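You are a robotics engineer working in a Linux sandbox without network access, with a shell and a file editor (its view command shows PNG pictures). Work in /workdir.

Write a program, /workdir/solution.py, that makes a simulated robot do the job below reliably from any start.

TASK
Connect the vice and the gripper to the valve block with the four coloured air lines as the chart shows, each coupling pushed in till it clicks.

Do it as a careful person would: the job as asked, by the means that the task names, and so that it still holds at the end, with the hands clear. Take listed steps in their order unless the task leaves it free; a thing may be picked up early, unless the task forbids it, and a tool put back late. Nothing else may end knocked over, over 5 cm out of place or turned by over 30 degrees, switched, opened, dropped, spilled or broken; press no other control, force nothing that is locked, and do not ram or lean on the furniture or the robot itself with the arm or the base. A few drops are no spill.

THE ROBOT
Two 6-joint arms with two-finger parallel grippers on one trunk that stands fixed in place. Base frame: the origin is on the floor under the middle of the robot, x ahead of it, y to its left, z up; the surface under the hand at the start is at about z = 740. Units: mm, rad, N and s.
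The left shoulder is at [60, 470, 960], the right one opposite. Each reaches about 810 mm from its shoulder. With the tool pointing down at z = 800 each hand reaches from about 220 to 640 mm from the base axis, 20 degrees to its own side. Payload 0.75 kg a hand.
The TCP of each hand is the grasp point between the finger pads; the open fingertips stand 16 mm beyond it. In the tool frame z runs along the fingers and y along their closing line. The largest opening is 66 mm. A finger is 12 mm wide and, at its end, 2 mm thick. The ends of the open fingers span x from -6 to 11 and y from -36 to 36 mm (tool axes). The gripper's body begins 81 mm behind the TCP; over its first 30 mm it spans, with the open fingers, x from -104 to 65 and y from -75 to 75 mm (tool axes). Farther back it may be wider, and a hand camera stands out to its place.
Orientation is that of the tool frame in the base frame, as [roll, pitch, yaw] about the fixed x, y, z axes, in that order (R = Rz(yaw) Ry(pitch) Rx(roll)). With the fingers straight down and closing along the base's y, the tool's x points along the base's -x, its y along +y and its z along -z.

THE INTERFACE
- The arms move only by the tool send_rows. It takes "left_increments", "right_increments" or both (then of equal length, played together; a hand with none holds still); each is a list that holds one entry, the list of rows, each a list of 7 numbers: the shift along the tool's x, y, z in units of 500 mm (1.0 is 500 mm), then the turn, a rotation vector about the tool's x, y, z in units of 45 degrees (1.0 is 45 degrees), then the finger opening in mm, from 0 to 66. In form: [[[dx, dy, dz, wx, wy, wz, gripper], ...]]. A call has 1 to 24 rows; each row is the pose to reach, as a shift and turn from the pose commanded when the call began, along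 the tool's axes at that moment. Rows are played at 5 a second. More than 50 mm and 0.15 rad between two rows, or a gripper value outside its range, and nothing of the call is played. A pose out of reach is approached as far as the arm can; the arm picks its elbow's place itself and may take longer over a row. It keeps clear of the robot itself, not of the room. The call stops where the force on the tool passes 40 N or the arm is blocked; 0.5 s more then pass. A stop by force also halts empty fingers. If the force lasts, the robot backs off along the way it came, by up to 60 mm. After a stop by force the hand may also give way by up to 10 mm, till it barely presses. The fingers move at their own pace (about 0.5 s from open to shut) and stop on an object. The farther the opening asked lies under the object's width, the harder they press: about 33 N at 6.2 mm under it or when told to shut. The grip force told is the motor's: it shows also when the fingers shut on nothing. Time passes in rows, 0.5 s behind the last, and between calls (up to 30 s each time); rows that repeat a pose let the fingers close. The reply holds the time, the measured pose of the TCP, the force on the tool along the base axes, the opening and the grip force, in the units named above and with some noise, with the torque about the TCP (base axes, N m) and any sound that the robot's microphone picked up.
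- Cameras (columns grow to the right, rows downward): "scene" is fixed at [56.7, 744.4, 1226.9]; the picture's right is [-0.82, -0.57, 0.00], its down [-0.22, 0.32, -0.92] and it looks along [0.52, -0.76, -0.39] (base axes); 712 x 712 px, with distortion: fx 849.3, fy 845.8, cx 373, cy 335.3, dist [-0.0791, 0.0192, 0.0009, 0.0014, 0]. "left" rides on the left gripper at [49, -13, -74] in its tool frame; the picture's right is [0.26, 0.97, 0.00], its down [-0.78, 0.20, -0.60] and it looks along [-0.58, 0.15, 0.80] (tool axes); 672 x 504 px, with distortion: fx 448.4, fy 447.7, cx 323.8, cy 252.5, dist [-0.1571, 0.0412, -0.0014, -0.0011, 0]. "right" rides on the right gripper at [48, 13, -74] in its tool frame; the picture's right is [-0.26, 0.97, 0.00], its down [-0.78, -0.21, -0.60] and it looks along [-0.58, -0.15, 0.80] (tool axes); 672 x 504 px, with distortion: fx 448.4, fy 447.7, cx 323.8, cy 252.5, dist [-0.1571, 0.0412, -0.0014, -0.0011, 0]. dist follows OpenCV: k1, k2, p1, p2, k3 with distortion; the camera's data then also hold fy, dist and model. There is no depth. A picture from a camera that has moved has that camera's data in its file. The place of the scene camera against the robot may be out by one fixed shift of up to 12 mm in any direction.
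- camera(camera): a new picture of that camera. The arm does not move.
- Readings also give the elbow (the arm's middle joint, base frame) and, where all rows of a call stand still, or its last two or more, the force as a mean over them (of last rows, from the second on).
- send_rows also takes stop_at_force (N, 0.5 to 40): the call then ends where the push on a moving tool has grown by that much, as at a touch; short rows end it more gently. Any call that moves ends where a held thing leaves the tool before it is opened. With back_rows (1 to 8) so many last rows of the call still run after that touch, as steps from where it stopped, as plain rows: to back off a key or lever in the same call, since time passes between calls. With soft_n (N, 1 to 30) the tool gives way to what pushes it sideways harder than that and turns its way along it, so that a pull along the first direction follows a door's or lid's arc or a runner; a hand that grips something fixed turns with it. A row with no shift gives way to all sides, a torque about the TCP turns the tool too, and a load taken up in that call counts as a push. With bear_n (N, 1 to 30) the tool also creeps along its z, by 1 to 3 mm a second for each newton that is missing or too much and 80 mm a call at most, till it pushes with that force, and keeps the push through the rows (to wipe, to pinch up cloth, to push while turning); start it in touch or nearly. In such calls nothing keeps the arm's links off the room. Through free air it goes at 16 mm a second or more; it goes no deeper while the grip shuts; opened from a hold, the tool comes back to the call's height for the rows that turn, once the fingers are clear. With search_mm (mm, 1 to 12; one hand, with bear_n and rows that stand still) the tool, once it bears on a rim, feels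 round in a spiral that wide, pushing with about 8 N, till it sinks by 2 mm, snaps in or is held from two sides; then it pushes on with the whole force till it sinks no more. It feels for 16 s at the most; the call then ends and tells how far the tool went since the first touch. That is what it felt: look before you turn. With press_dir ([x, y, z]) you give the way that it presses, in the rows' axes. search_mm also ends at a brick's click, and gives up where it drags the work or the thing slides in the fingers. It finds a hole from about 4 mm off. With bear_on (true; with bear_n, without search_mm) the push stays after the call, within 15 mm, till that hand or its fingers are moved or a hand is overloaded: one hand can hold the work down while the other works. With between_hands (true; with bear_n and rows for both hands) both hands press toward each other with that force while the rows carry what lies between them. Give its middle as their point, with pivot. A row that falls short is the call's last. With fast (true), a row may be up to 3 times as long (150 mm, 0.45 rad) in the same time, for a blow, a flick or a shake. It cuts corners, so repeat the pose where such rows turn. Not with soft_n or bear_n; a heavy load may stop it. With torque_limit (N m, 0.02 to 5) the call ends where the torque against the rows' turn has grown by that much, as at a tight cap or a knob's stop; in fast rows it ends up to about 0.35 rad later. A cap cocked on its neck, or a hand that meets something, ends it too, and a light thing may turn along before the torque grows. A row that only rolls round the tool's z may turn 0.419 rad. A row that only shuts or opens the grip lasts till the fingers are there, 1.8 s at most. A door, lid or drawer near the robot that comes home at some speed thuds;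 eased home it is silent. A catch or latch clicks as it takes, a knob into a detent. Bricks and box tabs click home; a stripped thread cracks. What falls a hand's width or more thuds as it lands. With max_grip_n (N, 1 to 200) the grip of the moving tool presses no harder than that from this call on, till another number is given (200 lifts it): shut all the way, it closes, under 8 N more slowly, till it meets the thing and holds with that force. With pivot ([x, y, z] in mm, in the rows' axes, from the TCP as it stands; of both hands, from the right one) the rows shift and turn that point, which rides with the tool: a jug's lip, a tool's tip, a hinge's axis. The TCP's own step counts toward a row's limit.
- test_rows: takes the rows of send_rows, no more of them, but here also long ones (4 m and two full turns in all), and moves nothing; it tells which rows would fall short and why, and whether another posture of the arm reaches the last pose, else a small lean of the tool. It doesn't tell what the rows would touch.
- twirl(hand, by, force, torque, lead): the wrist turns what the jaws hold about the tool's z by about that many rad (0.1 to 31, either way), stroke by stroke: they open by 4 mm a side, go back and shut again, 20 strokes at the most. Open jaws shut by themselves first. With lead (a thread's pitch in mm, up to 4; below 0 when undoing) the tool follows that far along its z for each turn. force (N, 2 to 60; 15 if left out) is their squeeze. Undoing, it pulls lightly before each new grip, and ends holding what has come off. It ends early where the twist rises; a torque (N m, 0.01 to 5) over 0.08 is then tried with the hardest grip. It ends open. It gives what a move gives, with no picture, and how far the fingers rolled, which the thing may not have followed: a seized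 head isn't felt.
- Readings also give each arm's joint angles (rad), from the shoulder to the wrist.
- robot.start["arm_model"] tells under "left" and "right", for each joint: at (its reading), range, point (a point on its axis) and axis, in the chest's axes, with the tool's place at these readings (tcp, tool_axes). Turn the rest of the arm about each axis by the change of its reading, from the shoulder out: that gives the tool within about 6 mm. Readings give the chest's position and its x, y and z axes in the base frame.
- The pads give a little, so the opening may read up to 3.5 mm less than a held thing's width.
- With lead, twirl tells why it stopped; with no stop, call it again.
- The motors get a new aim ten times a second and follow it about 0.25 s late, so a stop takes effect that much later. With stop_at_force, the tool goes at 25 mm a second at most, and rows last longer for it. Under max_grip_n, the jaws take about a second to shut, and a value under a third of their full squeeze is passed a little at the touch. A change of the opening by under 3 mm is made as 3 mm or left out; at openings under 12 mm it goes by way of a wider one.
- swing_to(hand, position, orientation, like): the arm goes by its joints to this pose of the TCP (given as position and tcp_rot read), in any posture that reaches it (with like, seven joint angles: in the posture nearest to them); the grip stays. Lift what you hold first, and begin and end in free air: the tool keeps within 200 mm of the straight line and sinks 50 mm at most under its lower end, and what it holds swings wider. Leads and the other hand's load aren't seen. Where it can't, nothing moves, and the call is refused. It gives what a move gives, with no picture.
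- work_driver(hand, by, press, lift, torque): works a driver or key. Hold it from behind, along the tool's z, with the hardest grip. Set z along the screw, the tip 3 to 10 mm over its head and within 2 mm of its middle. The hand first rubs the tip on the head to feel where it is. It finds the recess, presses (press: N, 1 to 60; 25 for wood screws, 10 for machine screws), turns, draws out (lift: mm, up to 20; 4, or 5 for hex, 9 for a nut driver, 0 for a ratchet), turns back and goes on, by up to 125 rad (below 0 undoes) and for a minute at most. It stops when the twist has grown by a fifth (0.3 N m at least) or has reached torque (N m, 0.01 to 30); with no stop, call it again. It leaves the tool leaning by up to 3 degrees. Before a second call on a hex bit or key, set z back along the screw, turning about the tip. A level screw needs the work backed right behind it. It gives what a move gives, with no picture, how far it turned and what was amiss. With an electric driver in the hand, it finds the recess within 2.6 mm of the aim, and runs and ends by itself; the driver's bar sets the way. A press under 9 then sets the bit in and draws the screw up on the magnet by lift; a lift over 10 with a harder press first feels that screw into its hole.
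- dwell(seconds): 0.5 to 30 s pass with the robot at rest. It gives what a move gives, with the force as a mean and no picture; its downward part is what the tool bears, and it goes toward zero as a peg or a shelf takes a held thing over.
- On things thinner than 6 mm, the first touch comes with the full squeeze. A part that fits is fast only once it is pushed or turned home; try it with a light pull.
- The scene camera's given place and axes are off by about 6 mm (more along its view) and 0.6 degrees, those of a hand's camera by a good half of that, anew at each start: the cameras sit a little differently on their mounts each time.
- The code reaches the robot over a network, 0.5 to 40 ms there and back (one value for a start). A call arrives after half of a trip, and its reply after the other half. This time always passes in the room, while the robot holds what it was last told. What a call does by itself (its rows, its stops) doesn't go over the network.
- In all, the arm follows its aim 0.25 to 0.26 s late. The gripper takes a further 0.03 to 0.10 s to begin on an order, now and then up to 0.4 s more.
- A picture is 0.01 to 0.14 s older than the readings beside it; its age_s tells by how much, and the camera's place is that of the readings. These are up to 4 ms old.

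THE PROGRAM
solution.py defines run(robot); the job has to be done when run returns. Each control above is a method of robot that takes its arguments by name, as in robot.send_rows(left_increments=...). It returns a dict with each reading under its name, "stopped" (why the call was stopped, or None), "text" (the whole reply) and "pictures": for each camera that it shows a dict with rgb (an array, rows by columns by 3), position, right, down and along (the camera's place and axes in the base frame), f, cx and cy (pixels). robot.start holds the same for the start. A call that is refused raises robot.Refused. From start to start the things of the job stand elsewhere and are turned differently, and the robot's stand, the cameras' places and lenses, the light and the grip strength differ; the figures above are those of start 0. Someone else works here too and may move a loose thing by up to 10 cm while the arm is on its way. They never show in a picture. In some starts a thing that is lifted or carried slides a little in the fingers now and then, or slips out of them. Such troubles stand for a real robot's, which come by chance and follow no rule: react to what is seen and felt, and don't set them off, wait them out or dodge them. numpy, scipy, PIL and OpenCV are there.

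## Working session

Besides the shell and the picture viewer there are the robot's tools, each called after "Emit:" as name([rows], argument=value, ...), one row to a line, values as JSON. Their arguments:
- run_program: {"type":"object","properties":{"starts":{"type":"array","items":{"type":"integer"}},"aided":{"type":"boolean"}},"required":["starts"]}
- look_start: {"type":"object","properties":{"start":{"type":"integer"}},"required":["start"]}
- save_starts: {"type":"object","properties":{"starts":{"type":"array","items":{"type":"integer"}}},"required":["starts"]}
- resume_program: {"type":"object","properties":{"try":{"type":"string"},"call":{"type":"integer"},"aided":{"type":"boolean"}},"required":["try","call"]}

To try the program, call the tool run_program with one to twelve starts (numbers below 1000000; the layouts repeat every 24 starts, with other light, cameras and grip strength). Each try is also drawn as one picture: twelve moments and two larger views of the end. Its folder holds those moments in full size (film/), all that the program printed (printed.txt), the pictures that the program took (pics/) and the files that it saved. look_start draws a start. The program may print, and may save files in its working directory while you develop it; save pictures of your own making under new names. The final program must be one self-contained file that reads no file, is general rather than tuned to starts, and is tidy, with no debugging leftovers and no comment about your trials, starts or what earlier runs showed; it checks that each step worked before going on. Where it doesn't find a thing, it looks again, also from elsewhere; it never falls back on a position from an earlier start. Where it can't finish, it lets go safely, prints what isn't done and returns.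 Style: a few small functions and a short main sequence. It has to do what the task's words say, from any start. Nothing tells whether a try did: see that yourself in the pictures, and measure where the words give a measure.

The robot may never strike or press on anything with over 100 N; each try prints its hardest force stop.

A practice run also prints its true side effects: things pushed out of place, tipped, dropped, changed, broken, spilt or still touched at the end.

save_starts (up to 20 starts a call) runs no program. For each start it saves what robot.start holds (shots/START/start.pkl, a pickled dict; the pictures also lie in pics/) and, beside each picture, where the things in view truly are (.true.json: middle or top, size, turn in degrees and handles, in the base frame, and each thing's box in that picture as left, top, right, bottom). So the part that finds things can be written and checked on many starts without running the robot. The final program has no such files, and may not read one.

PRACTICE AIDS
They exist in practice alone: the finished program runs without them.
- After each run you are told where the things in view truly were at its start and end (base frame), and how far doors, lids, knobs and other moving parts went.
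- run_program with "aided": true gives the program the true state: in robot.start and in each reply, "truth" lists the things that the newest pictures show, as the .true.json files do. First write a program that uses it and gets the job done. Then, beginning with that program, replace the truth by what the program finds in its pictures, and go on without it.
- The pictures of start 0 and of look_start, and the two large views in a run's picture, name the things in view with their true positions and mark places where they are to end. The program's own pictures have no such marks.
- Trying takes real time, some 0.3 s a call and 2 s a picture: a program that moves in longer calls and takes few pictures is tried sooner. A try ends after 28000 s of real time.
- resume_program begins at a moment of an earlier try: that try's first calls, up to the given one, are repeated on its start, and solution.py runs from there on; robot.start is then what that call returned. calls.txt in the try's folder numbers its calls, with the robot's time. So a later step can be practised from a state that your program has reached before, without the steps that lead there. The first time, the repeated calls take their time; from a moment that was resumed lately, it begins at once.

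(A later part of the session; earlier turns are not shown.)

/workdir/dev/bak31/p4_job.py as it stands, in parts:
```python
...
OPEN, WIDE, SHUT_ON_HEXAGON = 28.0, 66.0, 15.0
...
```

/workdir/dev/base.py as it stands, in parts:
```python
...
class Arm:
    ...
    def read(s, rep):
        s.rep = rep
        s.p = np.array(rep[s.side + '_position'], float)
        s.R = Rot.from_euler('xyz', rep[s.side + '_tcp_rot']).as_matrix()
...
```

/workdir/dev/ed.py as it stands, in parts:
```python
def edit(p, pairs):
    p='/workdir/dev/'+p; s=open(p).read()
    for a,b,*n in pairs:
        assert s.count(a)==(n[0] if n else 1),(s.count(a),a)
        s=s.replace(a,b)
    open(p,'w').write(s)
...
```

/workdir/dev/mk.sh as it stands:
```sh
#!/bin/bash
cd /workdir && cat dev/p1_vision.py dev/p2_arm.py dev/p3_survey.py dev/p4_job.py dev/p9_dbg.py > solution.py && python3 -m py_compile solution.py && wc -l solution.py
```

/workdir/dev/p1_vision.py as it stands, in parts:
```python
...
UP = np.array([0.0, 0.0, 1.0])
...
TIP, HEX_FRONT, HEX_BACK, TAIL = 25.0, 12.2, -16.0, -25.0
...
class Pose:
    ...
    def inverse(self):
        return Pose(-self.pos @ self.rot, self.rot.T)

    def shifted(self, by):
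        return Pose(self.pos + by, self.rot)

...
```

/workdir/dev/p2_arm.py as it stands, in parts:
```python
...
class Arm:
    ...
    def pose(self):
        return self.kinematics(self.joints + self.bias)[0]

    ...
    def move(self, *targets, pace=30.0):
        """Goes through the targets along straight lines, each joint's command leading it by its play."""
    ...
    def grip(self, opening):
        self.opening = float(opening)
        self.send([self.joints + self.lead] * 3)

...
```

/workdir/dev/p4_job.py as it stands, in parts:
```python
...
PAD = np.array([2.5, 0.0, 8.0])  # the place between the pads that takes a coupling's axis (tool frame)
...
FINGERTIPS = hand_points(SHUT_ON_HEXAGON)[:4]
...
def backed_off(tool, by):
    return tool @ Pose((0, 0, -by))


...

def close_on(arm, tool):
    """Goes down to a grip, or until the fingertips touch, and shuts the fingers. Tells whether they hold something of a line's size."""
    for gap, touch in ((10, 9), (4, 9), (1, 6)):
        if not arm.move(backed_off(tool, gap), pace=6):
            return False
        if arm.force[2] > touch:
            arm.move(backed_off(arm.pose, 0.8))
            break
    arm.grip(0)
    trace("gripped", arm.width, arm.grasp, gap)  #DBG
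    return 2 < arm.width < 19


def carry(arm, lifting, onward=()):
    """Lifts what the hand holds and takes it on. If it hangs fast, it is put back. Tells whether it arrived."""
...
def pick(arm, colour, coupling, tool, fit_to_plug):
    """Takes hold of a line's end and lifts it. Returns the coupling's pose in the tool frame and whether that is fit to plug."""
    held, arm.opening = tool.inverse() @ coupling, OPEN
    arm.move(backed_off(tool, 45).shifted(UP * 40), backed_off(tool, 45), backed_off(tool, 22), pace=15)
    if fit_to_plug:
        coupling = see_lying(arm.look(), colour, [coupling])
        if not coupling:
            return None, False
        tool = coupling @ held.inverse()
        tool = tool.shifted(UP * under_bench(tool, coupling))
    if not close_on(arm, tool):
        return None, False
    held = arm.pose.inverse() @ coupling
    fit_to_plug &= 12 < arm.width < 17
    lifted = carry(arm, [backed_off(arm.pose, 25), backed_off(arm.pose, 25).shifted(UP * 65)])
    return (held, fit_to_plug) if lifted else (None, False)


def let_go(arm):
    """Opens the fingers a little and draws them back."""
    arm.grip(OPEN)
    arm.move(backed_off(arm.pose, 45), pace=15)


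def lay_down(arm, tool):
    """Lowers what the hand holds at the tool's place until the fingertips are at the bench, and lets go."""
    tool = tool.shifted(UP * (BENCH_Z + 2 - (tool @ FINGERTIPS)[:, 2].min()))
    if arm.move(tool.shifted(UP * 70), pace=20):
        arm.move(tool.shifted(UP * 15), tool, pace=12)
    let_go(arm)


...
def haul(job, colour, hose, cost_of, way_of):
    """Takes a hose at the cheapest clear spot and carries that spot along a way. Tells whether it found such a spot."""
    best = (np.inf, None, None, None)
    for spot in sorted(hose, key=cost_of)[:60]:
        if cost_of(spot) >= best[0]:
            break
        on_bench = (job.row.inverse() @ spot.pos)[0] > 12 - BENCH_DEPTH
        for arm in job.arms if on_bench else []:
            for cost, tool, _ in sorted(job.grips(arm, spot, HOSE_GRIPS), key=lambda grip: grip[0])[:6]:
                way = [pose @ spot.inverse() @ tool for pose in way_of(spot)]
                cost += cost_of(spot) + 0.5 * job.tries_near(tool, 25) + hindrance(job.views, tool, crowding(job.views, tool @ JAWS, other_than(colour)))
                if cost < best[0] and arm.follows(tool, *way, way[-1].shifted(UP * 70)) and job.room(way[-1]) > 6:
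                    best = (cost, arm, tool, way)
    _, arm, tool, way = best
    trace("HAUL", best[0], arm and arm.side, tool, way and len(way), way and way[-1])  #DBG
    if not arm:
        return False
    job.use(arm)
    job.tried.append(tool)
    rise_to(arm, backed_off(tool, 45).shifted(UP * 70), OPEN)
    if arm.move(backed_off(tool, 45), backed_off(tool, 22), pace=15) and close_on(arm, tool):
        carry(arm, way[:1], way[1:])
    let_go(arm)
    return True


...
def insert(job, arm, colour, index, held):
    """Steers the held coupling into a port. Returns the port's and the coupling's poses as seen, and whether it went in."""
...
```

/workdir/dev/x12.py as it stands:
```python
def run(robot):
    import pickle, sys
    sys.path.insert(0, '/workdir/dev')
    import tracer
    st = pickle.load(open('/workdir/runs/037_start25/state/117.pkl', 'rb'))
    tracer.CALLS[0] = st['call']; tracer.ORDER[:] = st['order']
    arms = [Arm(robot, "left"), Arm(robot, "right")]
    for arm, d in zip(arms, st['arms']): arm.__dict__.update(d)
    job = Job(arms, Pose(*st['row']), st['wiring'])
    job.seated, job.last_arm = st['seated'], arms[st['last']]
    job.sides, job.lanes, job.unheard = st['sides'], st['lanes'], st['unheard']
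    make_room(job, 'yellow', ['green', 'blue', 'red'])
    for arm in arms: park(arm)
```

View /workdir/v/a.png

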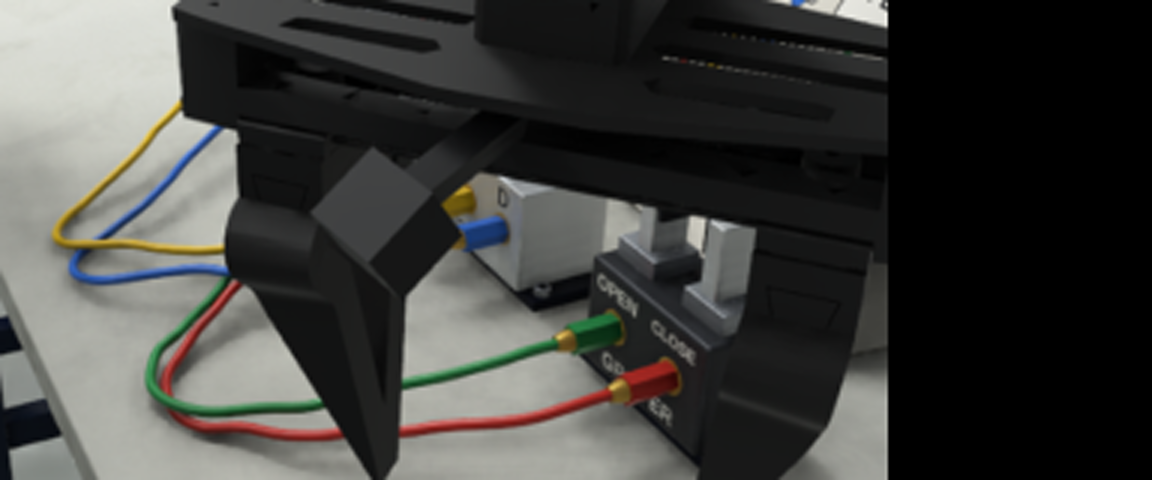

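```bash
cd /workdir && python3 - <<'E'
import sys
sys.path.insert(0,'/workdir/dev'); from ed import *
edit('p4_job.py', [
('''def close_on(arm, tool):
    """Goes down to a grip, or until the fingertips touch, and shuts the fingers. Tells whether they hold something of a line's size."""
    for gap, touch in ((10, 9), (4, 9), (1, 6)):
        if not arm.move(backed_off(tool, gap), pace=6):
            return False
        if arm.force[2] > touch:
            arm.move(backed_off(arm.pose, 0.8))
            break
    arm.grip(0)
''','''def close_on(arm, tool, bare_hose=False):
    """Goes down to a grip, or until the fingertips touch, and shuts the fingers. Tells whether they hold something of a line's size."""
    for gap, touch in ((10, 9), (4, 9), (2.5, 9), (1, 6)):
        if not arm.move(backed_off(tool, gap), pace=6):
            return False
        if arm.force[2] > touch:
            arm.move(backed_off(arm.pose, 0.8))
            break
    slope = abs(tool.rot[2, 1])
    if bare_hose and slope > 0.1:  # the lower fingertip of a rolled hand rises as it closes, and would pass over the hose
        arm.grip(SHUT_ON_HEXAGON - 2)
        arm.move(arm.pose.shifted(-UP * slope * (OPEN - arm.opening) / 2))
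    arm.grip(0)
'''),
('''    if not close_on(arm, tool):
        return None, False''','''    if not close_on(arm, tool, bare_hose=(coupling.inverse() @ tool @ PAD)[0] < TAIL - 5):
        return None, False'''),
('''pace=15) and close_on(arm, tool):
        carry''','''pace=15) and close_on(arm, tool, bare_hose=True):
        carry'''),
('''BENCH_Z + 2 - (tool @ FINGERTIPS)''','''BENCH_Z + 4 - (tool @ FINGERTIPS)'''),
('''until the fingertips are at the bench, and lets go''','''until the fingertips are just over the bench, and lets go'''),
])
E
dev/mk.sh; for s in 041_start53 041_start88 041_start97 040_start45; do echo == $s; grep -B9 -A3 "thud" runs/$s/log.txt | cut -c1-200; done
```

```text
1448 solution.py
== 041_start53
    mv l t=787.5 [488. 186. 760.] [33.  0. 18.] err [-0.6  1.1 -0.7] 0.4 F[ 3.1 -2.5 -3.9] w28.0
gripped 7.5 32.6 1
    mv l t=791.2 [482. 183. 848.] [33.  1. 18.] err [-3.   0.4 -4. ] 0.3 F[ 0.5  0.2 -5.6] w7.5
put 0.34 [438.2 259.4 748.5] hpr[-0.1  0.  -0. ]
    mv l t=793.3 [410. 261. 831.] [-0.  1. 18.] err [ 2.3 -1.1  4.2] 1.0 F[ 6.3 -5.8 -3.1] w7.5
    mv l t=795.6 [410. 261. 761.] [-0.  1. 18.] err [-0.1  1.3 -0.5] 0.4 F[-0.2  1.1  2.9] w7.5
    mv l t=798.2 [396. 261. 803.] [-0.  1. 18.] err [ 0.6  0.6 -0.1] 0.3 F[ 5.7 -3.2 -6.2] w27.5
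state 446 blue
    mv l t=799.6 [396. 262. 865.] [-0.  1. 18.] err [-1.8 -0.2 -0.2] 0.1 F[ 0.6  0.2 -6.4] w27.5
EV 448 heard: thud
    mv l t=804.7 [ 363.  250. 1063.] [-88.   0. -24.] err [ 0.1 -0.9 -1.6] 0.4 F[-5.8  6.3 -3.5] w65.5
  pic 102 over [([480.0, 280.0, 748.0], 60, 0.99)]
WORK left blue [479.9 279.9 747.5] hpr[60.  0.  0.] vice CLOSE 0
== 041_start88
    mv l t=602.0 [468. 197. 762.] [47. 12. 18.] err [-0.2  0.5 -0.8] 0.2 F[-1.8  0.2  5. ] w27.0
gripped 4.9 30.8 1
    mv l t=605.6 [468. 188. 850.] [48. 11. 18.] err [ -1.9   2.7 -10.8] 0.6 F[ 0.8 -0.4 -6. ] w4.9
put 0.3 [443.5 259.  748.5] hpr[ 0.  0. -0.]
    mv l t=608.3 [401. 254. 832.] [ 0. 11. 18.] err [ 1.8 -0.4  4. ] 1.0 F[ 5.6 -5.7 -3.4] w4.9
    mv l t=610.6 [401. 254. 762.] [ 0. 11. 18.] err [ 0.8  2.1 -0.3] 0.3 F[-1.4  1.5  3.3] w4.9
    mv l t=613.3 [388. 247. 804.] [ 0. 12. 18.] err [-1.3  0.  -0.2] 0.4 F[ 3.4 -2.6 -5.8] w28.1
state 351 blue
    mv l t=614.6 [387. 248. 865.] [-0. 12. 18.] err [-0.1 -0.2 -0. ] 0.4 F[-0.4 -0.4 -5.9] w28.1
EV 353 heard: thud
    mv l t=620.7 [ 368.  249. 1063.] [-88.   0. -24.] err [ 0.3  0.3 -0.7] 0.3 F[-6.4  6.5 -3.7] w66.0
  pic 83 over [([465.0, 278.0, 748.0], 60, 1.0)]
WORK left blue [464.6 278.  747.5] hpr[60.  0.  0.] vice CLOSE 0
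== 041_start97
    mv l t=774.7 [475. 197. 760.] [41.  0. 18.] err [ 0.3 -0.  -0.7] 0.2 F[ 3.5 -4.   1. ] w28.1
gripped 4.6 27.9 1
    mv l t=778.8 [470. 192. 849.] [42. -0. 18.] err [-1.9  2.2 -8.8] 1.0 F[ 0.5 -0.4 -6.6] w4.6
put 0.32 [433.5 261.6 748.5] hpr[-0.1  0.  -0. ]
    mv l t=781.3 [392. 260. 831.] [ 0. -0. 18.] err [2.9 0.6 4. ] 1.1 F[ 5.7 -6.2 -3.6] w4.6
    mv l t=783.7 [392. 260. 761.] [ 0. -0. 18.] err [-1.7  4.2 -1.5] 0.7 F[-8.4  6.  10.8] w4.6
    mv l t=787.4 [377. 270. 802.] [ 0.  1. 17.] err [ 1.7 -3.2  1.7] 0.5 F[ 5.2 -3.7 -5.6] w27.5
state 444 blue
    mv l t=788.8 [379. 267. 865.] [ 0.  1. 18.] err [-1.6  0.6 -2. ] 0.4 F[ 0.8  0.1 -6.2] w27.6
EV 446 heard: thud
    mv l t=794.0 [ 359.  252. 1063.] [-88.   0. -24.] err [ 0.1 -1.   0.1] 0.6 F[-6.   7.  -3.4] w65.6
  pic 101 over [([462.0, 293.0, 748.0], 58, 0.99)]
WORK left blue [461.9 292.9 747.5] hpr[58.  0.  0.] vice CLOSE 0
== 040_start45
    mv l t=874.6 [428. 245. 762.] [43. -0. 18.] err [-0.2  0.3 -0.8] 0.4 F[-2.4  0.6  4.8] w28.3
gripped 4.6 33.5 1
    mv l t=878.3 [422. 242. 850.] [43. -0. 18.] err [-0.5  2.8 -6.5] 0.4 F[ 2.9 -2.4 -5. ] w4.6
put 0.31 [393.8 308.  748.5] hpr[-0.4  0.   0. ]
    mv l t=881.0 [338. 308. 831.] [-0. -0. 18.] err [1.5 0.4 2.3] 0.6 F[ 4.5 -4.7 -3.7] w4.6
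    mv l t=883.4 [338. 308. 761.] [-0. -0. 18.] err [ 0.7  1.8 -0.3] 0.4 F[-8.1  4.  14.7] w4.6
    mv l t=886.5 [325. 313. 803.] [-0.  1. 18.] err [ 0.6 -1.2  0.8] 0.8 F[ 4.6 -3.4 -5.4] w27.6
state 515 blue
    mv l t=887.9 [326. 312. 865.] [-0.  0. 19.] err [-1.3 -0.4 -1.4] 0.3 F[ 0.   0.2 -6.3] w27.6
EV 517 heard: thud
    mv l t=893.0 [ 319.  299. 1063.] [-88.   0. -24.] err [ 1.1 -0.9 -2.2] 1.0 F[-4.   6.  -3.7] w65.5
  pic 111 over [([392.0, 345.0, 748.0], 62, 0.98)]
WORK left blue [392.1 344.7 747.5] hpr[62.  0.  0.] vice CLOSE 0
```

```bash
cd /workdir && python3 - <<'E'
import sys
sys.path.insert(0,'/workdir/dev'); from ed import *
edit('p4_job.py', [
('''def lay_down(arm, tool):''','''def shed(arm):
    """Lets go over the open bench, with the fingers wide apart, so that a bent hose cannot stay wedged between them."""
    arm.grip(OPEN)
    arm.move(backed_off(arm.pose, 15), pace=15)
    arm.grip(WIDE - 12)
    arm.move(backed_off(arm.pose, 30), pace=15)


def lay_down(arm, tool):'''),
('''        arm.move(tool.shifted(UP * 15), tool, pace=12)
    let_go(arm)''','''        arm.move(tool.shifted(UP * 15), tool, pace=12)
    shed(arm)'''),
])
E
cat dev/resume.py; cat dev/mkx.sh; for s in 88 53 97; do ls runs/041_start$s/state | tr '\n' ' '; echo; done; cat resume.txt
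```

```text
def run(robot):
    import pickle, sys
    sys.path.insert(0, '/workdir/dev')
    import tracer
    table = eval(open('/workdir/dev/resume.txt').read())
    st = pickle.load(open(table, 'rb'))
    tracer.CALLS[0] = st['call']; tracer.ORDER[:] = st['order']
    arms = [Arm(robot, "left"), Arm(robot, "right")]
    for arm, d in zip(arms, st['arms']): arm.__dict__.update(d)
    job = Job(arms, Pose(*st['row']), st['wiring'])
    job.seated, job.last_arm = st['seated'], arms[st['last']]
    order = st['order']
    if order and isinstance(order[0], tuple):
        job.sides = dict(order); order = [c for c, _ in order]; job.lanes = dict(zip(order, (180, 180, 80, 80)))
    elif order:
        job.sides, job.lanes, job.unheard = st['sides'], st['lanes'], st['unheard']
    else:
        order = plan(job)
    trace("order", order)
    for turn, colour in enumerate(order * 2):
        if job.free_ports(colour):
            if colour != st['colour']:
                make_room(job, colour, [other for other in order[turn + 1:] if not job.plugged(other)])
            connect_line(job, colour)
    for arm in arms:
        park(arm)
    print('missing', [name for index, name in enumerate(PORTS) if index not in job.seated - job.unheard])
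#!/bin/bash
cd /workdir && cat dev/p1_vision.py dev/p2_arm.py dev/p3_survey.py dev/p4_job.py dev/p9_dbg.py $1 > solution.py && python3 -m py_compile solution.py && wc -l solution.py
117.pkl 146.pkl 176.pkl 188.pkl 204.pkl 237.pkl 269.pkl 280.pkl 296.pkl 331.pkl 351.pkl 37.pkl 381.pkl 393.pkl 423.pkl 456.pkl 
170.pkl 186.pkl 219.pkl 253.pkl 264.pkl 280.pkl 301.pkl 333.pkl 364.pkl 375.pkl 392.pkl 424.pkl 446.pkl 46.pkl 475.pkl 486.pkl 503.pkl 535.pkl 556.pkl 586.pkl 
164.pkl 181.pkl 213.pkl 249.pkl 260.pkl 276.pkl 309.pkl 341.pkl 352.pkl 367.pkl 37.pkl 383.pkl 422.pkl 444.pkl 476.pkl 487.pkl 514.pkl 549.pkl 581.pkl 610.pkl cat: resume.txt: No such file or directory
```

```bash
cd /workdir && echo "'/workdir/runs/041_start88/state/331.pkl'" > dev/resume.txt && dev/mkx.sh dev/resume.py
```

```text
1485 solution.py
```

Emit:
resume_program(try="041_start88", call=331)

```text
start 88: the program ran to its end; ended at 829 s after 155 calls; force stops 0; side effects: none; picture: runs/042_start88/film.png
truly, at the start (base frame, mm): blue air line middle [475.0, 300.0, 744.0]; blue coupling middle [455.0, 157.0, 747.0], turned 66.0 degrees; blue coupling middle [503.0, 159.0, 747.0], turned 105.0 degrees; yellow air line middle [436.0, -106.0, 744.0]; yellow coupling middle [413.0, 37.0, 747.0], turned 36.0 degrees; yellow coupling middle [462.0, 35.0, 747.0], turned 115.0 degrees; red air line middle [424.0, -211.0, 745.0]; red coupling middle [395.0, -72.0, 747.0], turned 5.0 degrees; red coupling middle [426.0, -68.0, 747.0], turned -77.0 degrees; green air line middle [356.0, 248.0, 744.0]; green coupling middle [302.0, 114.0, 747.0], turned 96.0 degrees; green coupling middle [349.0, 104.0, 747.0], turned 65.0 degrees
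truly, at the end (base frame, mm): blue air line middle [403.0, 56.0, 763.0]; blue coupling middle [533.0, -60.0, 782.0], turned -173.0 degrees; blue coupling middle [533.0, 176.0, 782.0], turned 88.0 degrees; yellow air line middle [404.0, 101.0, 762.0]; yellow coupling middle [532.0, 223.0, 782.0], turned 91.0 degrees; yellow coupling middle [533.0, -19.0, 782.0], turned -91.0 degrees; red air line middle [404.0, -100.0, 767.0]; red coupling middle [533.0, 20.0, 782.0], turned -90.0 degrees; red coupling middle [533.0, -224.0, 782.0], turned 96.0 degrees; green air line middle [404.0, -58.0, 762.0]; green coupling middle [533.0, -176.0, 782.0], turned -86.0 degrees; green coupling middle [533.0, 60.0, 782.0], turned 97.0 degrees
missing []
```

```bash
cd /workdir && python3 dev/an.py '042_*' | cut -c1-300; grep -A22 -m1 "^WORK" runs/042*/log.txt | cut -c1-200
```

```text
===== 042_start88
@331 p l blue 489,230,48>vC/0 c1.32! w4 put0.3
@353 p2 l blue 419,296,68>vC/0 c0.0 w15 f. *. OK
@395 p12 r red 322,-317,98>B/None c0.0 w15 put1.21
@415 p15 l red 438,82,22>B/-12 c0.0 w15 f. *. OK
@449 p22 r red 422,-192,-48>gC/0 c0.0 w15 f. *. OK
WORK left blue [489.2 229.6 747.5] hpr[48.  0.  0.] vice CLOSE 0
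    mv l t=589.3 [459. 196. 842.] [48.  0.  8.] err [-0.5 -1.5 -0.2] 0.3 F[ 2.  -1.1  3.4] w66.0
  pic 2 lying [495.  233.  745.4] hpr[47.4 -0.4  0.8] 0.83 [495.  233.  745.4] hpr[47.4 -0.4  0.8] 0.83 [491.1 228.  754.5] hpr[ 47.8   4.1 -16. ] 0.81 [491.  227.7 754.9] hpr[47.8  3.9 39.4] 0.8 [494
grip 1.32 False [-36.6   0.7  22.1] hpr[-180.  -18.  168.]
    mv l t=592.7 [467. 192. 777.] [48. 12. 18.] err [0.7 0.  0.4] 0.4 F[ 0.  -2.3  2.1] w28.1
    mv l t=594.1 [468. 196. 765.] [48. 12. 18.] err [ 0.1 -0.9  0.1] 0.2 F[ 2.3 -1.8  3.3] w28.1
    mv l t=595.2 [468. 198. 760.] [48. 12. 18.] err [0.5 0.  1.9] 0.3 F[ 2.6 -1.9  7. ] w27.8
    mv l t=596.1 [468. 199. 759.] [48. 12. 18.] err [ 0.7 -0.6  3.2] 0.1 F[ 3.1 -5.3 12.5] w27.0
    mv l t=597.0 [469. 198. 762.] [48. 12. 18.] err [-0.2  0.3 -0.8] 0.2 F[ 0.2 -1.8  1.2] w27.6
    mv l t=599.3 [469. 198. 759.] [47. 12. 18.] err [ 0.6 -0.9  1.5] 0.3 F[-4.   3.6  9.6] w13.0
gripped 4.4 30.9 2.5
    mv l t=603.0 [468. 188. 848.] [47. 11. 18.] err [ -3.8   2.4 -10.3] 1.1 F[ 1.6 -1.2 -6.2] w4.4
put 0.3 [443.5 259.  748.5] hpr[ 0.  0. -0.]
    mv l t=605.6 [401. 253. 834.] [-0. 11. 18.] err [ 1.8 -0.6  4.7] 0.6 F[ 5.9 -5.7 -4.1] w4.4
    mv l t=607.9 [401. 253. 764.] [-0. 11. 18.] err [-0.3  2.3 -1.1] 0.4 F[-2.7  2.6  2.9] w4.4
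    mv l t=610.2 [397. 253. 776.] [-0. 12. 18.] err [ 1.1 -0.8  0.1] 0.4 F[ 4.7 -4.8 -5.9] w27.6
    mv l t=613.7 [388. 247. 805.] [-1. 12. 18.] err [ 0.3  1.1 -0. ] 0.2 F[ 5.6 -3.5 -4.9] w53.6
state 353 blue
    mv l t=615.0 [388. 248. 865.] [-1. 12. 18.] err [-1.  -0.6  1.7] 0.4 F[ 1.   0.2 -5.1] w53.6
    mv l t=621.1 [ 368.  249. 1063.] [-88.   0. -24.] err [-0.4 -1.7 -3.1] 0.6 F[-4.7  5.8 -4.6] w65.5
  pic 3 over [([419.0, 296.0, 748.0], 68, 0.96)]
WORK left blue [418.9 296.4 747.5] hpr[68.  0.  0.] vice CLOSE 0
    mv l t=629.7 [402. 255. 842.] [68.  0.  8.] err [ 1.1 -1.   2.1] 0.5 F[ 1.5 -1.   3. ] w65.5
```

```bash
cd /workdir && python3 - <<'E'
import sys
sys.path.insert(0,'/workdir/dev'); from ed import *
edit('p4_job.py', [
('''    if arm.move(backed_off(tool, 45), backed_off(tool, 22), pace=15) and close_on(arm, tool, bare_hose=True):
        carry(arm, way[:1], way[1:])
    let_go(arm)
''','''    taken = arm.move(backed_off(tool, 45), backed_off(tool, 22), pace=15) and close_on(arm, tool, bare_hose=True)
    if taken and carry(arm, way[:1], way[1:]):
        shed(arm)
    else:
        let_go(arm)
'''),
])
E
cat > dev/mkfinal.sh <<'E'
#!/bin/bash
cd /workdir && cat dev/p1_vision.py dev/p2_arm.py dev/p3_survey.py dev/p4_job.py | grep -v '#DBG' > ${1:-solution.py} && python3 -m py_compile ${1:-solution.py} && wc -l ${1:-solution.py}
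E
chmod +x dev/mkfinal.sh; dev/mkfinal.sh /tmp/final.py; python3 -m pyflakes /tmp/final.py; awk 'length>120' /tmp/final.py | wc -l;  awk 'length>130' /tmp/final.py | wc -l; python3 - <<'E'
import ast,re
src=open('/tmp/final.py').read()
t=ast.parse(src)
names=[]
for n in ast.walk(t):
    if isinstance(n,(ast.FunctionDef,ast.ClassDef)): names.append(n.name)
for n in t.body:
    if isinstance(n,ast.Assign):
        for x in ast.walk(n.targets[0]):
            if isinstance(x,ast.Name): names.append(x.id)
    if isinstance(n,(ast.Import,ast.ImportFrom)): names+= [a.asname or a.name for a in n.names]
print([n for n in names if len(re.findall(r'\b'+n+r'\b',src))<2])
print(sorted([(n.end_lineno-n.lineno+1,n.name) for n in ast.walk(t) if isinstance(n,ast.FunctionDef)])[-14:], len(names))
E
which black yapf autopep8 ruff; dev/mk.sh
```

```text
1413 /tmp/final.py
59
23
['run', '__matmul__']
[(18, 'fit_outline'), (18, 'level_couplings'), (18, 'plug'), (18, 'run'), (18, 'work_on'), (22, 'confirm'), (23, 'read_chart'), (24, 'put_down'), (24, 'survey'), (25, 'haul'), (25, 'insert'), (26, 'find_row'), (30, 'bring_out'), (32, 'pull_aside')] 210
1458 solution.py
python3.13: No module named pyflakes
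which: no black in (/usr/local/sbin:/usr/local/bin:/usr/sbin:/usr/bin:/sbin:/bin)
which: no yapf in (/usr/local/sbin:/usr/local/bin:/usr/sbin:/usr/bin:/sbin:/bin)
which: no autopep8 in (/usr/local/sbin:/usr/local/bin:/usr/sbin:/usr/bin:/sbin:/bin)
which: no ruff in (/usr/local/sbin:/usr/local/bin:/usr/sbin:/usr/bin:/sbin:/bin)
```

Emit:
run_program(starts=[96,99,100,103,105,108,109,110,113,114,112,107])

```text
start 96: the program ran to its end; ended at 1396 s after 834 calls; force stops 0; side effects: none; picture: runs/043_start96/film.png
truly, at the start (base frame, mm): blue air line middle [469.0, 234.0, 744.0]; blue coupling middle [417.0, 99.0, 747.0], turned 53.0 degrees; blue coupling middle [465.0, 90.0, 747.0], turned 92.0 degrees; yellow air line middle [363.0, -189.0, 744.0]; yellow coupling middle [312.0, -61.0, 747.0], turned 19.0 degrees; yellow coupling middle [356.0, -39.0, 747.0], turned 98.0 degrees; red air line middle [424.0, -206.0, 746.0]; red coupling middle [467.0, -72.0, 747.0], turned 161.0 degrees; red coupling middle [489.0, -79.0, 747.0], turned 154.0 degrees; green air line middle [409.0, 306.0, 744.0]; green coupling middle [325.0, 190.0, 747.0], turned 82.0 degrees; green coupling middle [368.0, 169.0, 747.0], turned 51.0 degrees
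truly, at the end (base frame, mm): blue air line middle [412.0, 58.0, 772.0]; blue coupling middle [533.0, -60.0, 782.0], turned 90.0 degrees; blue coupling middle [533.0, 176.0, 782.0], turned 91.0 degrees; yellow air line middle [405.0, 107.0, 762.0]; yellow coupling middle [533.0, 224.0, 782.0], turned -88.0 degrees; yellow coupling middle [533.0, -20.0, 782.0], turned -89.0 degrees; red air line middle [405.0, -102.0, 769.0]; red coupling middle [533.0, 20.0, 782.0], turned 89.0 degrees; red coupling middle [533.0, -224.0, 782.0], turned 87.0 degrees; green air line middle [404.0, -59.0, 766.0]; green coupling middle [533.0, 60.0, 782.0], turned -84.0 degrees; green coupling middle [533.0, -176.0, 782.0], turned 89.0 degrees
All eight couplings clicked home.

start 99: the program ran to its end; ended at 1130 s after 682 calls; force stops 0; side effects: none; picture: runs/043_start99/film.png
truly, at the start (base frame, mm): blue air line middle [456.0, 236.0, 744.0]; blue coupling middle [421.0, 96.0, 747.0], turned 21.0 degrees; blue coupling middle [469.0, 92.0, 747.0], turned 101.0 degrees; yellow air line middle [339.0, -287.0, 744.0]; yellow coupling middle [327.0, -143.0, 747.0], turned 35.0 degrees; yellow coupling middle [375.0, -147.0, 747.0], turned 109.0 degrees; red air line middle [512.0, -229.0, 744.0]; red coupling middle [448.0, -107.0, 747.0], turned 121.0 degrees; red coupling middle [491.0, -84.0, 747.0], turned 111.0 degrees; green air line middle [399.0, 128.0, 744.0]; green coupling middle [383.0, 4.0, 747.0], turned 18.0 degrees; green coupling middle [427.0, -15.0, 747.0], turned 85.0 degrees
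truly, at the end (base frame, mm): blue air line middle [404.0, 54.0, 763.0]; blue coupling middle [533.0, -60.0, 782.0], turned -90.0 degrees; blue coupling middle [533.0, 176.0, 782.0], turned 91.0 degrees; yellow air line middle [404.0, 103.0, 764.0]; yellow coupling middle [533.0, 224.0, 782.0], turned 71.0 degrees; yellow coupling middle [533.0, -20.0, 782.0], turned 89.0 degrees; red air line middle [406.0, -96.0, 768.0]; red coupling middle [533.0, 20.0, 782.0], turned -90.0 degrees; red coupling middle [533.0, -224.0, 782.0], turned 89.0 degrees; green air line middle [412.0, -76.0, 763.0]; green coupling middle [533.0, -176.0, 782.0], turned 90.0 degrees; green coupling middle [533.0, 60.0, 782.0], turned -91.0 degrees
All eight couplings clicked home.

start 100: the program ran to its end; ended at 999 s after 622 calls; force stops 0; side effects: none; picture: runs/043_start100/film.png
truly, at the start (base frame, mm): blue air line middle [477.0, 336.0, 744.0]; blue coupling middle [415.0, 219.0, 747.0], turned 14.0 degrees; blue coupling middle [454.0, 190.0, 747.0], turned 100.0 degrees; yellow air line middle [327.0, -105.0, 744.0]; yellow coupling middle [266.0, 25.0, 747.0], turned 55.0 degrees; yellow coupling middle [312.0, 38.0, 747.0], turned 129.0 degrees; red air line middle [436.0, -113.0, 744.0]; red coupling middle [421.0, 29.0, 747.0], turned 92.0 degrees; red coupling middle [469.0, 27.0, 747.0], turned 90.0 degrees; green air line middle [248.0, 361.0, 744.0]; green coupling middle [284.0, 221.0, 747.0], turned 178.0 degrees; green coupling middle [328.0, 241.0, 747.0], turned 175.0 degrees
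truly, at the end (base frame, mm): blue air line middle [356.0, 143.0, 766.0]; blue coupling middle [483.0, 40.0, 782.0], turned 98.0 degrees; blue coupling middle [483.0, 276.0, 782.0], turned 91.0 degrees; yellow air line middle [371.0, 203.0, 766.0]; yellow coupling middle [483.0, 80.0, 782.0], turned 88.0 degrees; yellow coupling middle [483.0, 324.0, 782.0], turned -86.0 degrees; red air line middle [355.0, -1.0, 763.0]; red coupling middle [483.0, 120.0, 782.0], turned -89.0 degrees; red coupling middle [483.0, -124.0, 782.0], turned 90.0 degrees; green air line middle [353.0, 43.0, 764.0]; green coupling middle [483.0, -76.0, 781.0], turned -94.0 degrees; green coupling middle [483.0, 160.0, 782.0], turned -90.0 degrees
All eight couplings clicked home.

start 103: the program ran to its end; ended at 1076 s after 672 calls; force stops 0; side effects: none; picture: runs/043_start103/film.png
truly, at the start (base frame, mm): blue air line middle [418.0, 336.0, 744.0]; blue coupling middle [362.0, 203.0, 747.0], turned 50.0 degrees; blue coupling middle [408.0, 192.0, 747.0], turned 89.0 degrees; yellow air line middle [379.0, -13.0, 744.0]; yellow coupling middle [405.0, 108.0, 747.0], turned 143.0 degrees; yellow coupling middle [453.0, 112.0, 747.0], turned 50.0 degrees; red air line middle [472.0, -154.0, 744.0]; red coupling middle [411.0, -29.0, 747.0], turned 139.0 degrees; red coupling middle [454.0, -8.0, 747.0], turned 98.0 degrees; green air line middle [347.0, 376.0, 744.0]; green coupling middle [266.0, 258.0, 747.0], turned 83.0 degrees; green coupling middle [309.0, 238.0, 747.0], turned 52.0 degrees; air line chart middle [752.0, 14.0, 873.0], turned -78.0 degrees
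truly, at the end (base frame, mm): blue air line middle [353.0, 156.0, 764.0]; blue coupling middle [483.0, 40.0, 782.0], turned 90.0 degrees; blue coupling middle [483.0, 276.0, 782.0], turned 90.0 degrees; yellow air line middle [361.0, 219.0, 761.0]; yellow coupling middle [483.0, 324.0, 782.0], turned -86.0 degrees; yellow coupling middle [483.0, 80.0, 782.0], turned -86.0 degrees; red air line middle [357.0, 6.0, 763.0]; red coupling middle [483.0, 120.0, 782.0], turned 90.0 degrees; red coupling middle [483.0, -124.0, 782.0], turned 68.0 degrees; green air line middle [353.0, 43.0, 764.0]; green coupling middle [483.0, -76.0, 782.0], turned -104.0 degrees; green coupling middle [483.0, 160.0, 782.0], turned 95.0 degrees
All eight couplings clicked home.

start 105: the program ran to its end; ended at 1264 s after 767 calls; force stops 0; side effects: none; picture: runs/043_start105/film.png
truly, at the start (base frame, mm): blue air line middle [456.0, 257.0, 744.0]; blue coupling middle [417.0, 118.0, 747.0], turned 58.0 degrees; blue coupling middle [465.0, 113.0, 747.0], turned 97.0 degrees; yellow air line middle [315.0, -254.0, 744.0]; yellow coupling middle [274.0, -116.0, 747.0], turned 47.0 degrees; yellow coupling middle [321.0, -110.0, 747.0], turned 121.0 degrees; red air line middle [387.0, -132.0, 744.0]; red coupling middle [377.0, 12.0, 747.0], turned 90.0 degrees; red coupling middle [425.0, 7.0, 747.0], turned 88.0 degrees; green air line middle [323.0, 288.0, 744.0]; green coupling middle [257.0, 160.0, 747.0], turned 90.0 degrees; green coupling middle [303.0, 146.0, 747.0], turned 59.0 degrees
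truly, at the end (base frame, mm): blue air line middle [353.0, 52.0, 776.0]; blue coupling middle [483.0, -60.0, 782.0], turned 90.0 degrees; blue coupling middle [483.0, 176.0, 782.0], turned -90.0 degrees; yellow air line middle [356.0, 94.0, 770.0]; yellow coupling middle [483.0, 224.0, 782.0], turned -89.0 degrees; yellow coupling middle [483.0, -20.0, 782.0], turned 92.0 degrees; red air line middle [354.0, -96.0, 774.0]; red coupling middle [483.0, 20.0, 782.0], turned 89.0 degrees; red coupling middle [483.0, -223.0, 782.0], turned 87.0 degrees; green air line middle [366.0, -59.0, 771.0]; green coupling middle [483.0, -176.0, 782.0], turned -90.0 degrees; green coupling middle [483.0, 60.0, 782.0], turned -87.0 degrees
All eight couplings clicked home.

start 108: the program ran to its end; ended at 3477 s after 2101 calls; force stops 1, the hardest at 40 N; side effects: none; picture: runs/043_start108/film.png
truly, at the start (base frame, mm): blue air line middle [408.0, 224.0, 744.0]; blue coupling middle [364.0, 88.0, 747.0], turned 69.0 degrees; blue coupling middle [411.0, 78.0, 747.0], turned 71.0 degrees; yellow air line middle [226.0, -259.0, 745.0]; yellow coupling middle [197.0, -122.0, 749.0], turned -73.0 degrees; yellow coupling middle [232.0, -118.0, 747.0], turned -12.0 degrees; red air line middle [339.0, -136.0, 744.0]; red coupling middle [330.0, 5.0, 747.0], turned 129.0 degrees; red coupling middle [378.0, 4.0, 747.0], turned 65.0 degrees; green air line middle [249.0, 294.0, 744.0]; green coupling middle [240.0, 150.0, 747.0], turned 114.0 degrees; green coupling middle [288.0, 155.0, 747.0], turned 83.0 degrees
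truly, at the end (base frame, mm): blue air line middle [303.0, 104.0, 765.0]; blue coupling middle [433.0, -10.0, 782.0], turned -95.0 degrees; blue coupling middle [433.0, 226.0, 782.0], turned 90.0 degrees; red air line middle [304.0, -52.0, 765.0]; red coupling middle [433.0, 70.0, 782.0], turned -89.0 degrees; red coupling middle [433.0, -174.0, 782.0], turned 89.0 degrees; green air line middle [304.0, -8.0, 763.0]; green coupling middle [433.0, -126.0, 782.0], turned -91.0 degrees; green coupling middle [433.0, 110.0, 782.0], turned 91.0 degrees
Not connected: vice OPEN, valve C

start 109: the program ran to its end; ended at 1090 s after 675 calls; force stops 0; side effects: none; picture: runs/043_start109/film.png
truly, at the start (base frame, mm): blue air line middle [417.0, 303.0, 744.0]; blue coupling middle [335.0, 186.0, 747.0], turned 52.0 degrees; blue coupling middle [377.0, 163.0, 747.0], turned 55.0 degrees; yellow air line middle [314.0, -56.0, 745.0]; yellow coupling middle [316.0, 89.0, 747.0], turned -5.0 degrees; yellow coupling middle [364.0, 80.0, 747.0], turned 5.0 degrees; red air line middle [344.0, -131.0, 744.0]; red coupling middle [333.0, 13.0, 747.0], turned 109.0 degrees; red coupling middle [381.0, 8.0, 747.0], turned 80.0 degrees; green air line middle [237.0, 367.0, 744.0]; green coupling middle [240.0, 223.0, 747.0], turned 119.0 degrees; green coupling middle [287.0, 232.0, 747.0], turned 88.0 degrees; air line chart middle [723.0, -14.0, 873.0], turned -107.0 degrees
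truly, at the end (base frame, mm): blue air line middle [304.0, 102.0, 766.0]; blue coupling middle [433.0, -10.0, 782.0], turned 89.0 degrees; blue coupling middle [433.0, 226.0, 782.0], turned 91.0 degrees; yellow air line middle [304.0, 152.0, 764.0]; yellow coupling middle [433.0, 274.0, 782.0], turned -88.0 degrees; yellow coupling middle [433.0, 30.0, 782.0], turned 87.0 degrees; red air line middle [305.0, -51.0, 765.0]; red coupling middle [433.0, 70.0, 782.0], turned -89.0 degrees; red coupling middle [433.0, -174.0, 782.0], turned 88.0 degrees; green air line middle [304.0, -8.0, 761.0]; green coupling middle [433.0, -126.0, 782.0], turned -90.0 degrees; green coupling middle [433.0, 110.0, 782.0], turned 97.0 degrees
All eight couplings clicked home.

start 110: the program ran to its end; ended at 1096 s after 666 calls; force stops 0; side effects: none; picture: runs/043_start110/film.png
truly, at the start (base frame, mm): blue air line middle [343.0, 232.0, 744.0]; blue coupling middle [306.0, 92.0, 747.0], turned 56.0 degrees; blue coupling middle [354.0, 88.0, 747.0], turned 98.0 degrees; yellow air line middle [236.0, -282.0, 744.0]; yellow coupling middle [204.0, -142.0, 747.0], turned 43.0 degrees; yellow coupling middle [252.0, -139.0, 747.0], turned 117.0 degrees; red air line middle [328.0, -236.0, 744.0]; red coupling middle [360.0, -96.0, 747.0], turned 73.0 degrees; red coupling middle [405.0, -114.0, 747.0], turned 71.0 degrees; green air line middle [270.0, 136.0, 744.0]; green coupling middle [215.0, 8.0, 747.0], turned 60.0 degrees; green coupling middle [259.0, -10.0, 747.0], turned 68.0 degrees
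truly, at the end (base frame, mm): blue air line middle [303.0, 8.0, 764.0]; blue coupling middle [433.0, -110.0, 782.0], turned -91.0 degrees; blue coupling middle [433.0, 126.0, 782.0], turned 82.0 degrees; yellow air line middle [380.0, 40.0, 770.0]; yellow coupling middle [433.0, 174.0, 782.0], turned -91.0 degrees; yellow coupling middle [433.0, -70.0, 782.0], turned -90.0 degrees; red air line middle [305.0, -151.0, 769.0]; red coupling middle [433.0, -30.0, 782.0], turned 91.0 degrees; red coupling middle [433.0, -274.0, 782.0], turned -90.0 degrees; green air line middle [304.0, -114.0, 762.0]; green coupling middle [433.0, -226.0, 782.0], turned 46.0 degrees; green coupling middle [433.0, 10.0, 782.0], turned 93.0 degrees
All eight couplings clicked home.

start 113: the program ran to its end; ended at 1200 s after 723 calls; force stops 0; side effects: none; picture: runs/043_start113/film.png
truly, at the start (base frame, mm): blue air line middle [425.0, 229.0, 744.0]; blue coupling middle [462.0, 89.0, 747.0], turned 88.0 degrees; blue coupling middle [505.0, 109.0, 747.0], turned 127.0 degrees; yellow air line middle [335.0, -297.0, 744.0]; yellow coupling middle [309.0, -155.0, 747.0], turned 40.0 degrees; yellow coupling middle [357.0, -154.0, 747.0], turned 22.0 degrees; red air line middle [385.0, -169.0, 744.0]; red coupling middle [385.0, -23.0, 747.0], turned 109.0 degrees; red coupling middle [425.0, -50.0, 747.0], turned 11.0 degrees; green air line middle [288.0, 262.0, 743.0]; green coupling middle [303.0, 119.0, 747.0], turned -166.0 degrees; green coupling middle [350.0, 132.0, 747.0], turned 177.0 degrees
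truly, at the end (base frame, mm): blue air line middle [421.0, 60.0, 772.0]; blue coupling middle [533.0, -60.0, 782.0], turned 89.0 degrees; blue coupling middle [533.0, 176.0, 782.0], turned -89.0 degrees; yellow air line middle [404.0, 103.0, 762.0]; yellow coupling middle [533.0, 224.0, 782.0], turned -90.0 degrees; yellow coupling middle [533.0, -20.0, 782.0], turned -86.0 degrees; red air line middle [408.0, -116.0, 768.0]; red coupling middle [533.0, 20.0, 782.0], turned 88.0 degrees; red coupling middle [533.0, -224.0, 782.0], turned 87.0 degrees; green air line middle [405.0, -59.0, 762.0]; green coupling middle [533.0, -176.0, 782.0], turned 90.0 degrees; green coupling middle [533.0, 60.0, 782.0], turned 92.0 degrees
All eight couplings clicked home.

start 114: the program ran to its end; ended at 1473 s after 859 calls; force stops 1, the hardest at 40 N; side effects: none; picture: runs/043_start114/film.png
truly, at the start (base frame, mm): blue air line middle [430.0, 213.0, 744.0]; blue coupling middle [421.0, 69.0, 747.0], turned 70.0 degrees; blue coupling middle [469.0, 74.0, 747.0], turned 109.0 degrees; yellow air line middle [291.0, -147.0, 744.0]; yellow coupling middle [266.0, -5.0, 747.0], turned 40.0 degrees; yellow coupling middle [314.0, -4.0, 747.0], turned 114.0 degrees; red air line middle [404.0, -211.0, 744.0]; red coupling middle [381.0, -69.0, 747.0], turned 95.0 degrees; red coupling middle [429.0, -69.0, 747.0], turned 93.0 degrees; green air line middle [278.0, 239.0, 744.0]; green coupling middle [259.0, 96.0, 747.0], turned 110.0 degrees; green coupling middle [306.0, 98.0, 747.0], turned 79.0 degrees
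truly, at the end (base frame, mm): blue air line middle [370.0, 57.0, 769.0]; blue coupling middle [483.0, 176.0, 782.0], turned 91.0 degrees; blue coupling middle [483.0, -60.0, 782.0], turned -91.0 degrees; yellow air line middle [355.0, 97.0, 761.0]; yellow coupling middle [483.0, 224.0, 782.0], turned -88.0 degrees; yellow coupling middle [483.0, -20.0, 782.0], turned -90.0 degrees; red air line middle [354.0, -101.0, 769.0]; red coupling middle [483.0, 20.0, 782.0], turned 90.0 degrees; red coupling middle [483.0, -224.0, 782.0], turned -90.0 degrees; green air line middle [354.0, -57.0, 763.0]; green coupling middle [483.0, -176.0, 782.0], turned -94.0 degrees; green coupling middle [483.0, 60.0, 782.0], turned 91.0 degrees
All eight couplings clicked home.

start 112: the program ran to its end; ended at 1265 s after 758 calls; force stops 0; side effects: none; picture: runs/043_start112/film.png
truly, at the start (base frame, mm): blue air line middle [475.0, 300.0, 744.0]; blue coupling middle [455.0, 157.0, 747.0], turned 66.0 degrees; blue coupling middle [503.0, 159.0, 747.0], turned 105.0 degrees; yellow air line middle [436.0, -106.0, 744.0]; yellow coupling middle [413.0, 37.0, 747.0], turned 36.0 degrees; yellow coupling middle [462.0, 35.0, 747.0], turned 115.0 degrees; red air line middle [424.0, -211.0, 745.0]; red coupling middle [395.0, -72.0, 747.0], turned 5.0 degrees; red coupling middle [426.0, -68.0, 747.0], turned -77.0 degrees; green air line middle [356.0, 248.0, 744.0]; green coupling middle [302.0, 114.0, 747.0], turned 96.0 degrees; green coupling middle [349.0, 104.0, 747.0], turned 65.0 degrees; air line chart middle [760.0, -121.0, 873.0], turned -82.0 degrees
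truly, at the end (base frame, mm): blue air line middle [402.0, 56.0, 765.0]; blue coupling middle [533.0, -60.0, 782.0], turned -91.0 degrees; blue coupling middle [533.0, 176.0, 782.0], turned 95.0 degrees; yellow air line middle [405.0, 101.0, 760.0]; yellow coupling middle [533.0, 224.0, 782.0], turned -85.0 degrees; yellow coupling middle [533.0, -20.0, 782.0], turned -90.0 degrees; red air line middle [405.0, -101.0, 765.0]; red coupling middle [533.0, 20.0, 782.0], turned 89.0 degrees; red coupling middle [533.0, -224.0, 782.0], turned 89.0 degrees; green air line middle [405.0, -66.0, 761.0]; green coupling middle [533.0, -176.0, 782.0], turned -92.0 degrees; green coupling middle [533.0, 60.0, 782.0], turned -119.0 degrees
All eight couplings clicked home.

start 107: the program ran to its end; ended at 1086 s after 665 calls; force stops 0; side effects: none; picture: runs/043_start107/film.png
truly, at the start (base frame, mm): blue air line middle [517.0, 280.0, 746.0]; blue coupling middle [434.0, 168.0, 747.0], turned 92.0 degrees; blue coupling middle [474.0, 141.0, 747.0], turned 23.0 degrees; yellow air line middle [413.0, -304.0, 745.0]; yellow coupling middle [383.0, -163.0, 748.0], turned -86.0 degrees; yellow coupling middle [432.0, -160.0, 747.0], turned 150.0 degrees; red air line middle [380.0, -168.0, 744.0]; red coupling middle [429.0, -33.0, 747.0], turned 64.0 degrees; red coupling middle [471.0, -57.0, 747.0], turned 83.0 degrees; green air line middle [377.0, 187.0, 744.0]; green coupling middle [337.0, 49.0, 747.0], turned 99.0 degrees; green coupling middle [385.0, 44.0, 747.0], turned 73.0 degrees
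truly, at the end (base frame, mm): blue air line middle [401.0, 53.0, 765.0]; blue coupling middle [533.0, -60.0, 782.0], turned -91.0 degrees; blue coupling middle [533.0, 176.0, 782.0], turned 91.0 degrees; yellow air line middle [404.0, 102.0, 763.0]; yellow coupling middle [533.0, 224.0, 782.0], turned -61.0 degrees; yellow coupling middle [533.0, -20.0, 782.0], turned 89.0 degrees; red air line middle [404.0, -101.0, 769.0]; red coupling middle [533.0, 20.0, 782.0], turned -89.0 degrees; red coupling middle [533.0, -224.0, 782.0], turned -91.0 degrees; green air line middle [404.0, -57.0, 763.0]; green coupling middle [533.0, -176.0, 782.0], turned -90.0 degrees; green coupling middle [533.0, 60.0, 782.0], turned -92.0 degrees
All eight couplings clicked home.
```

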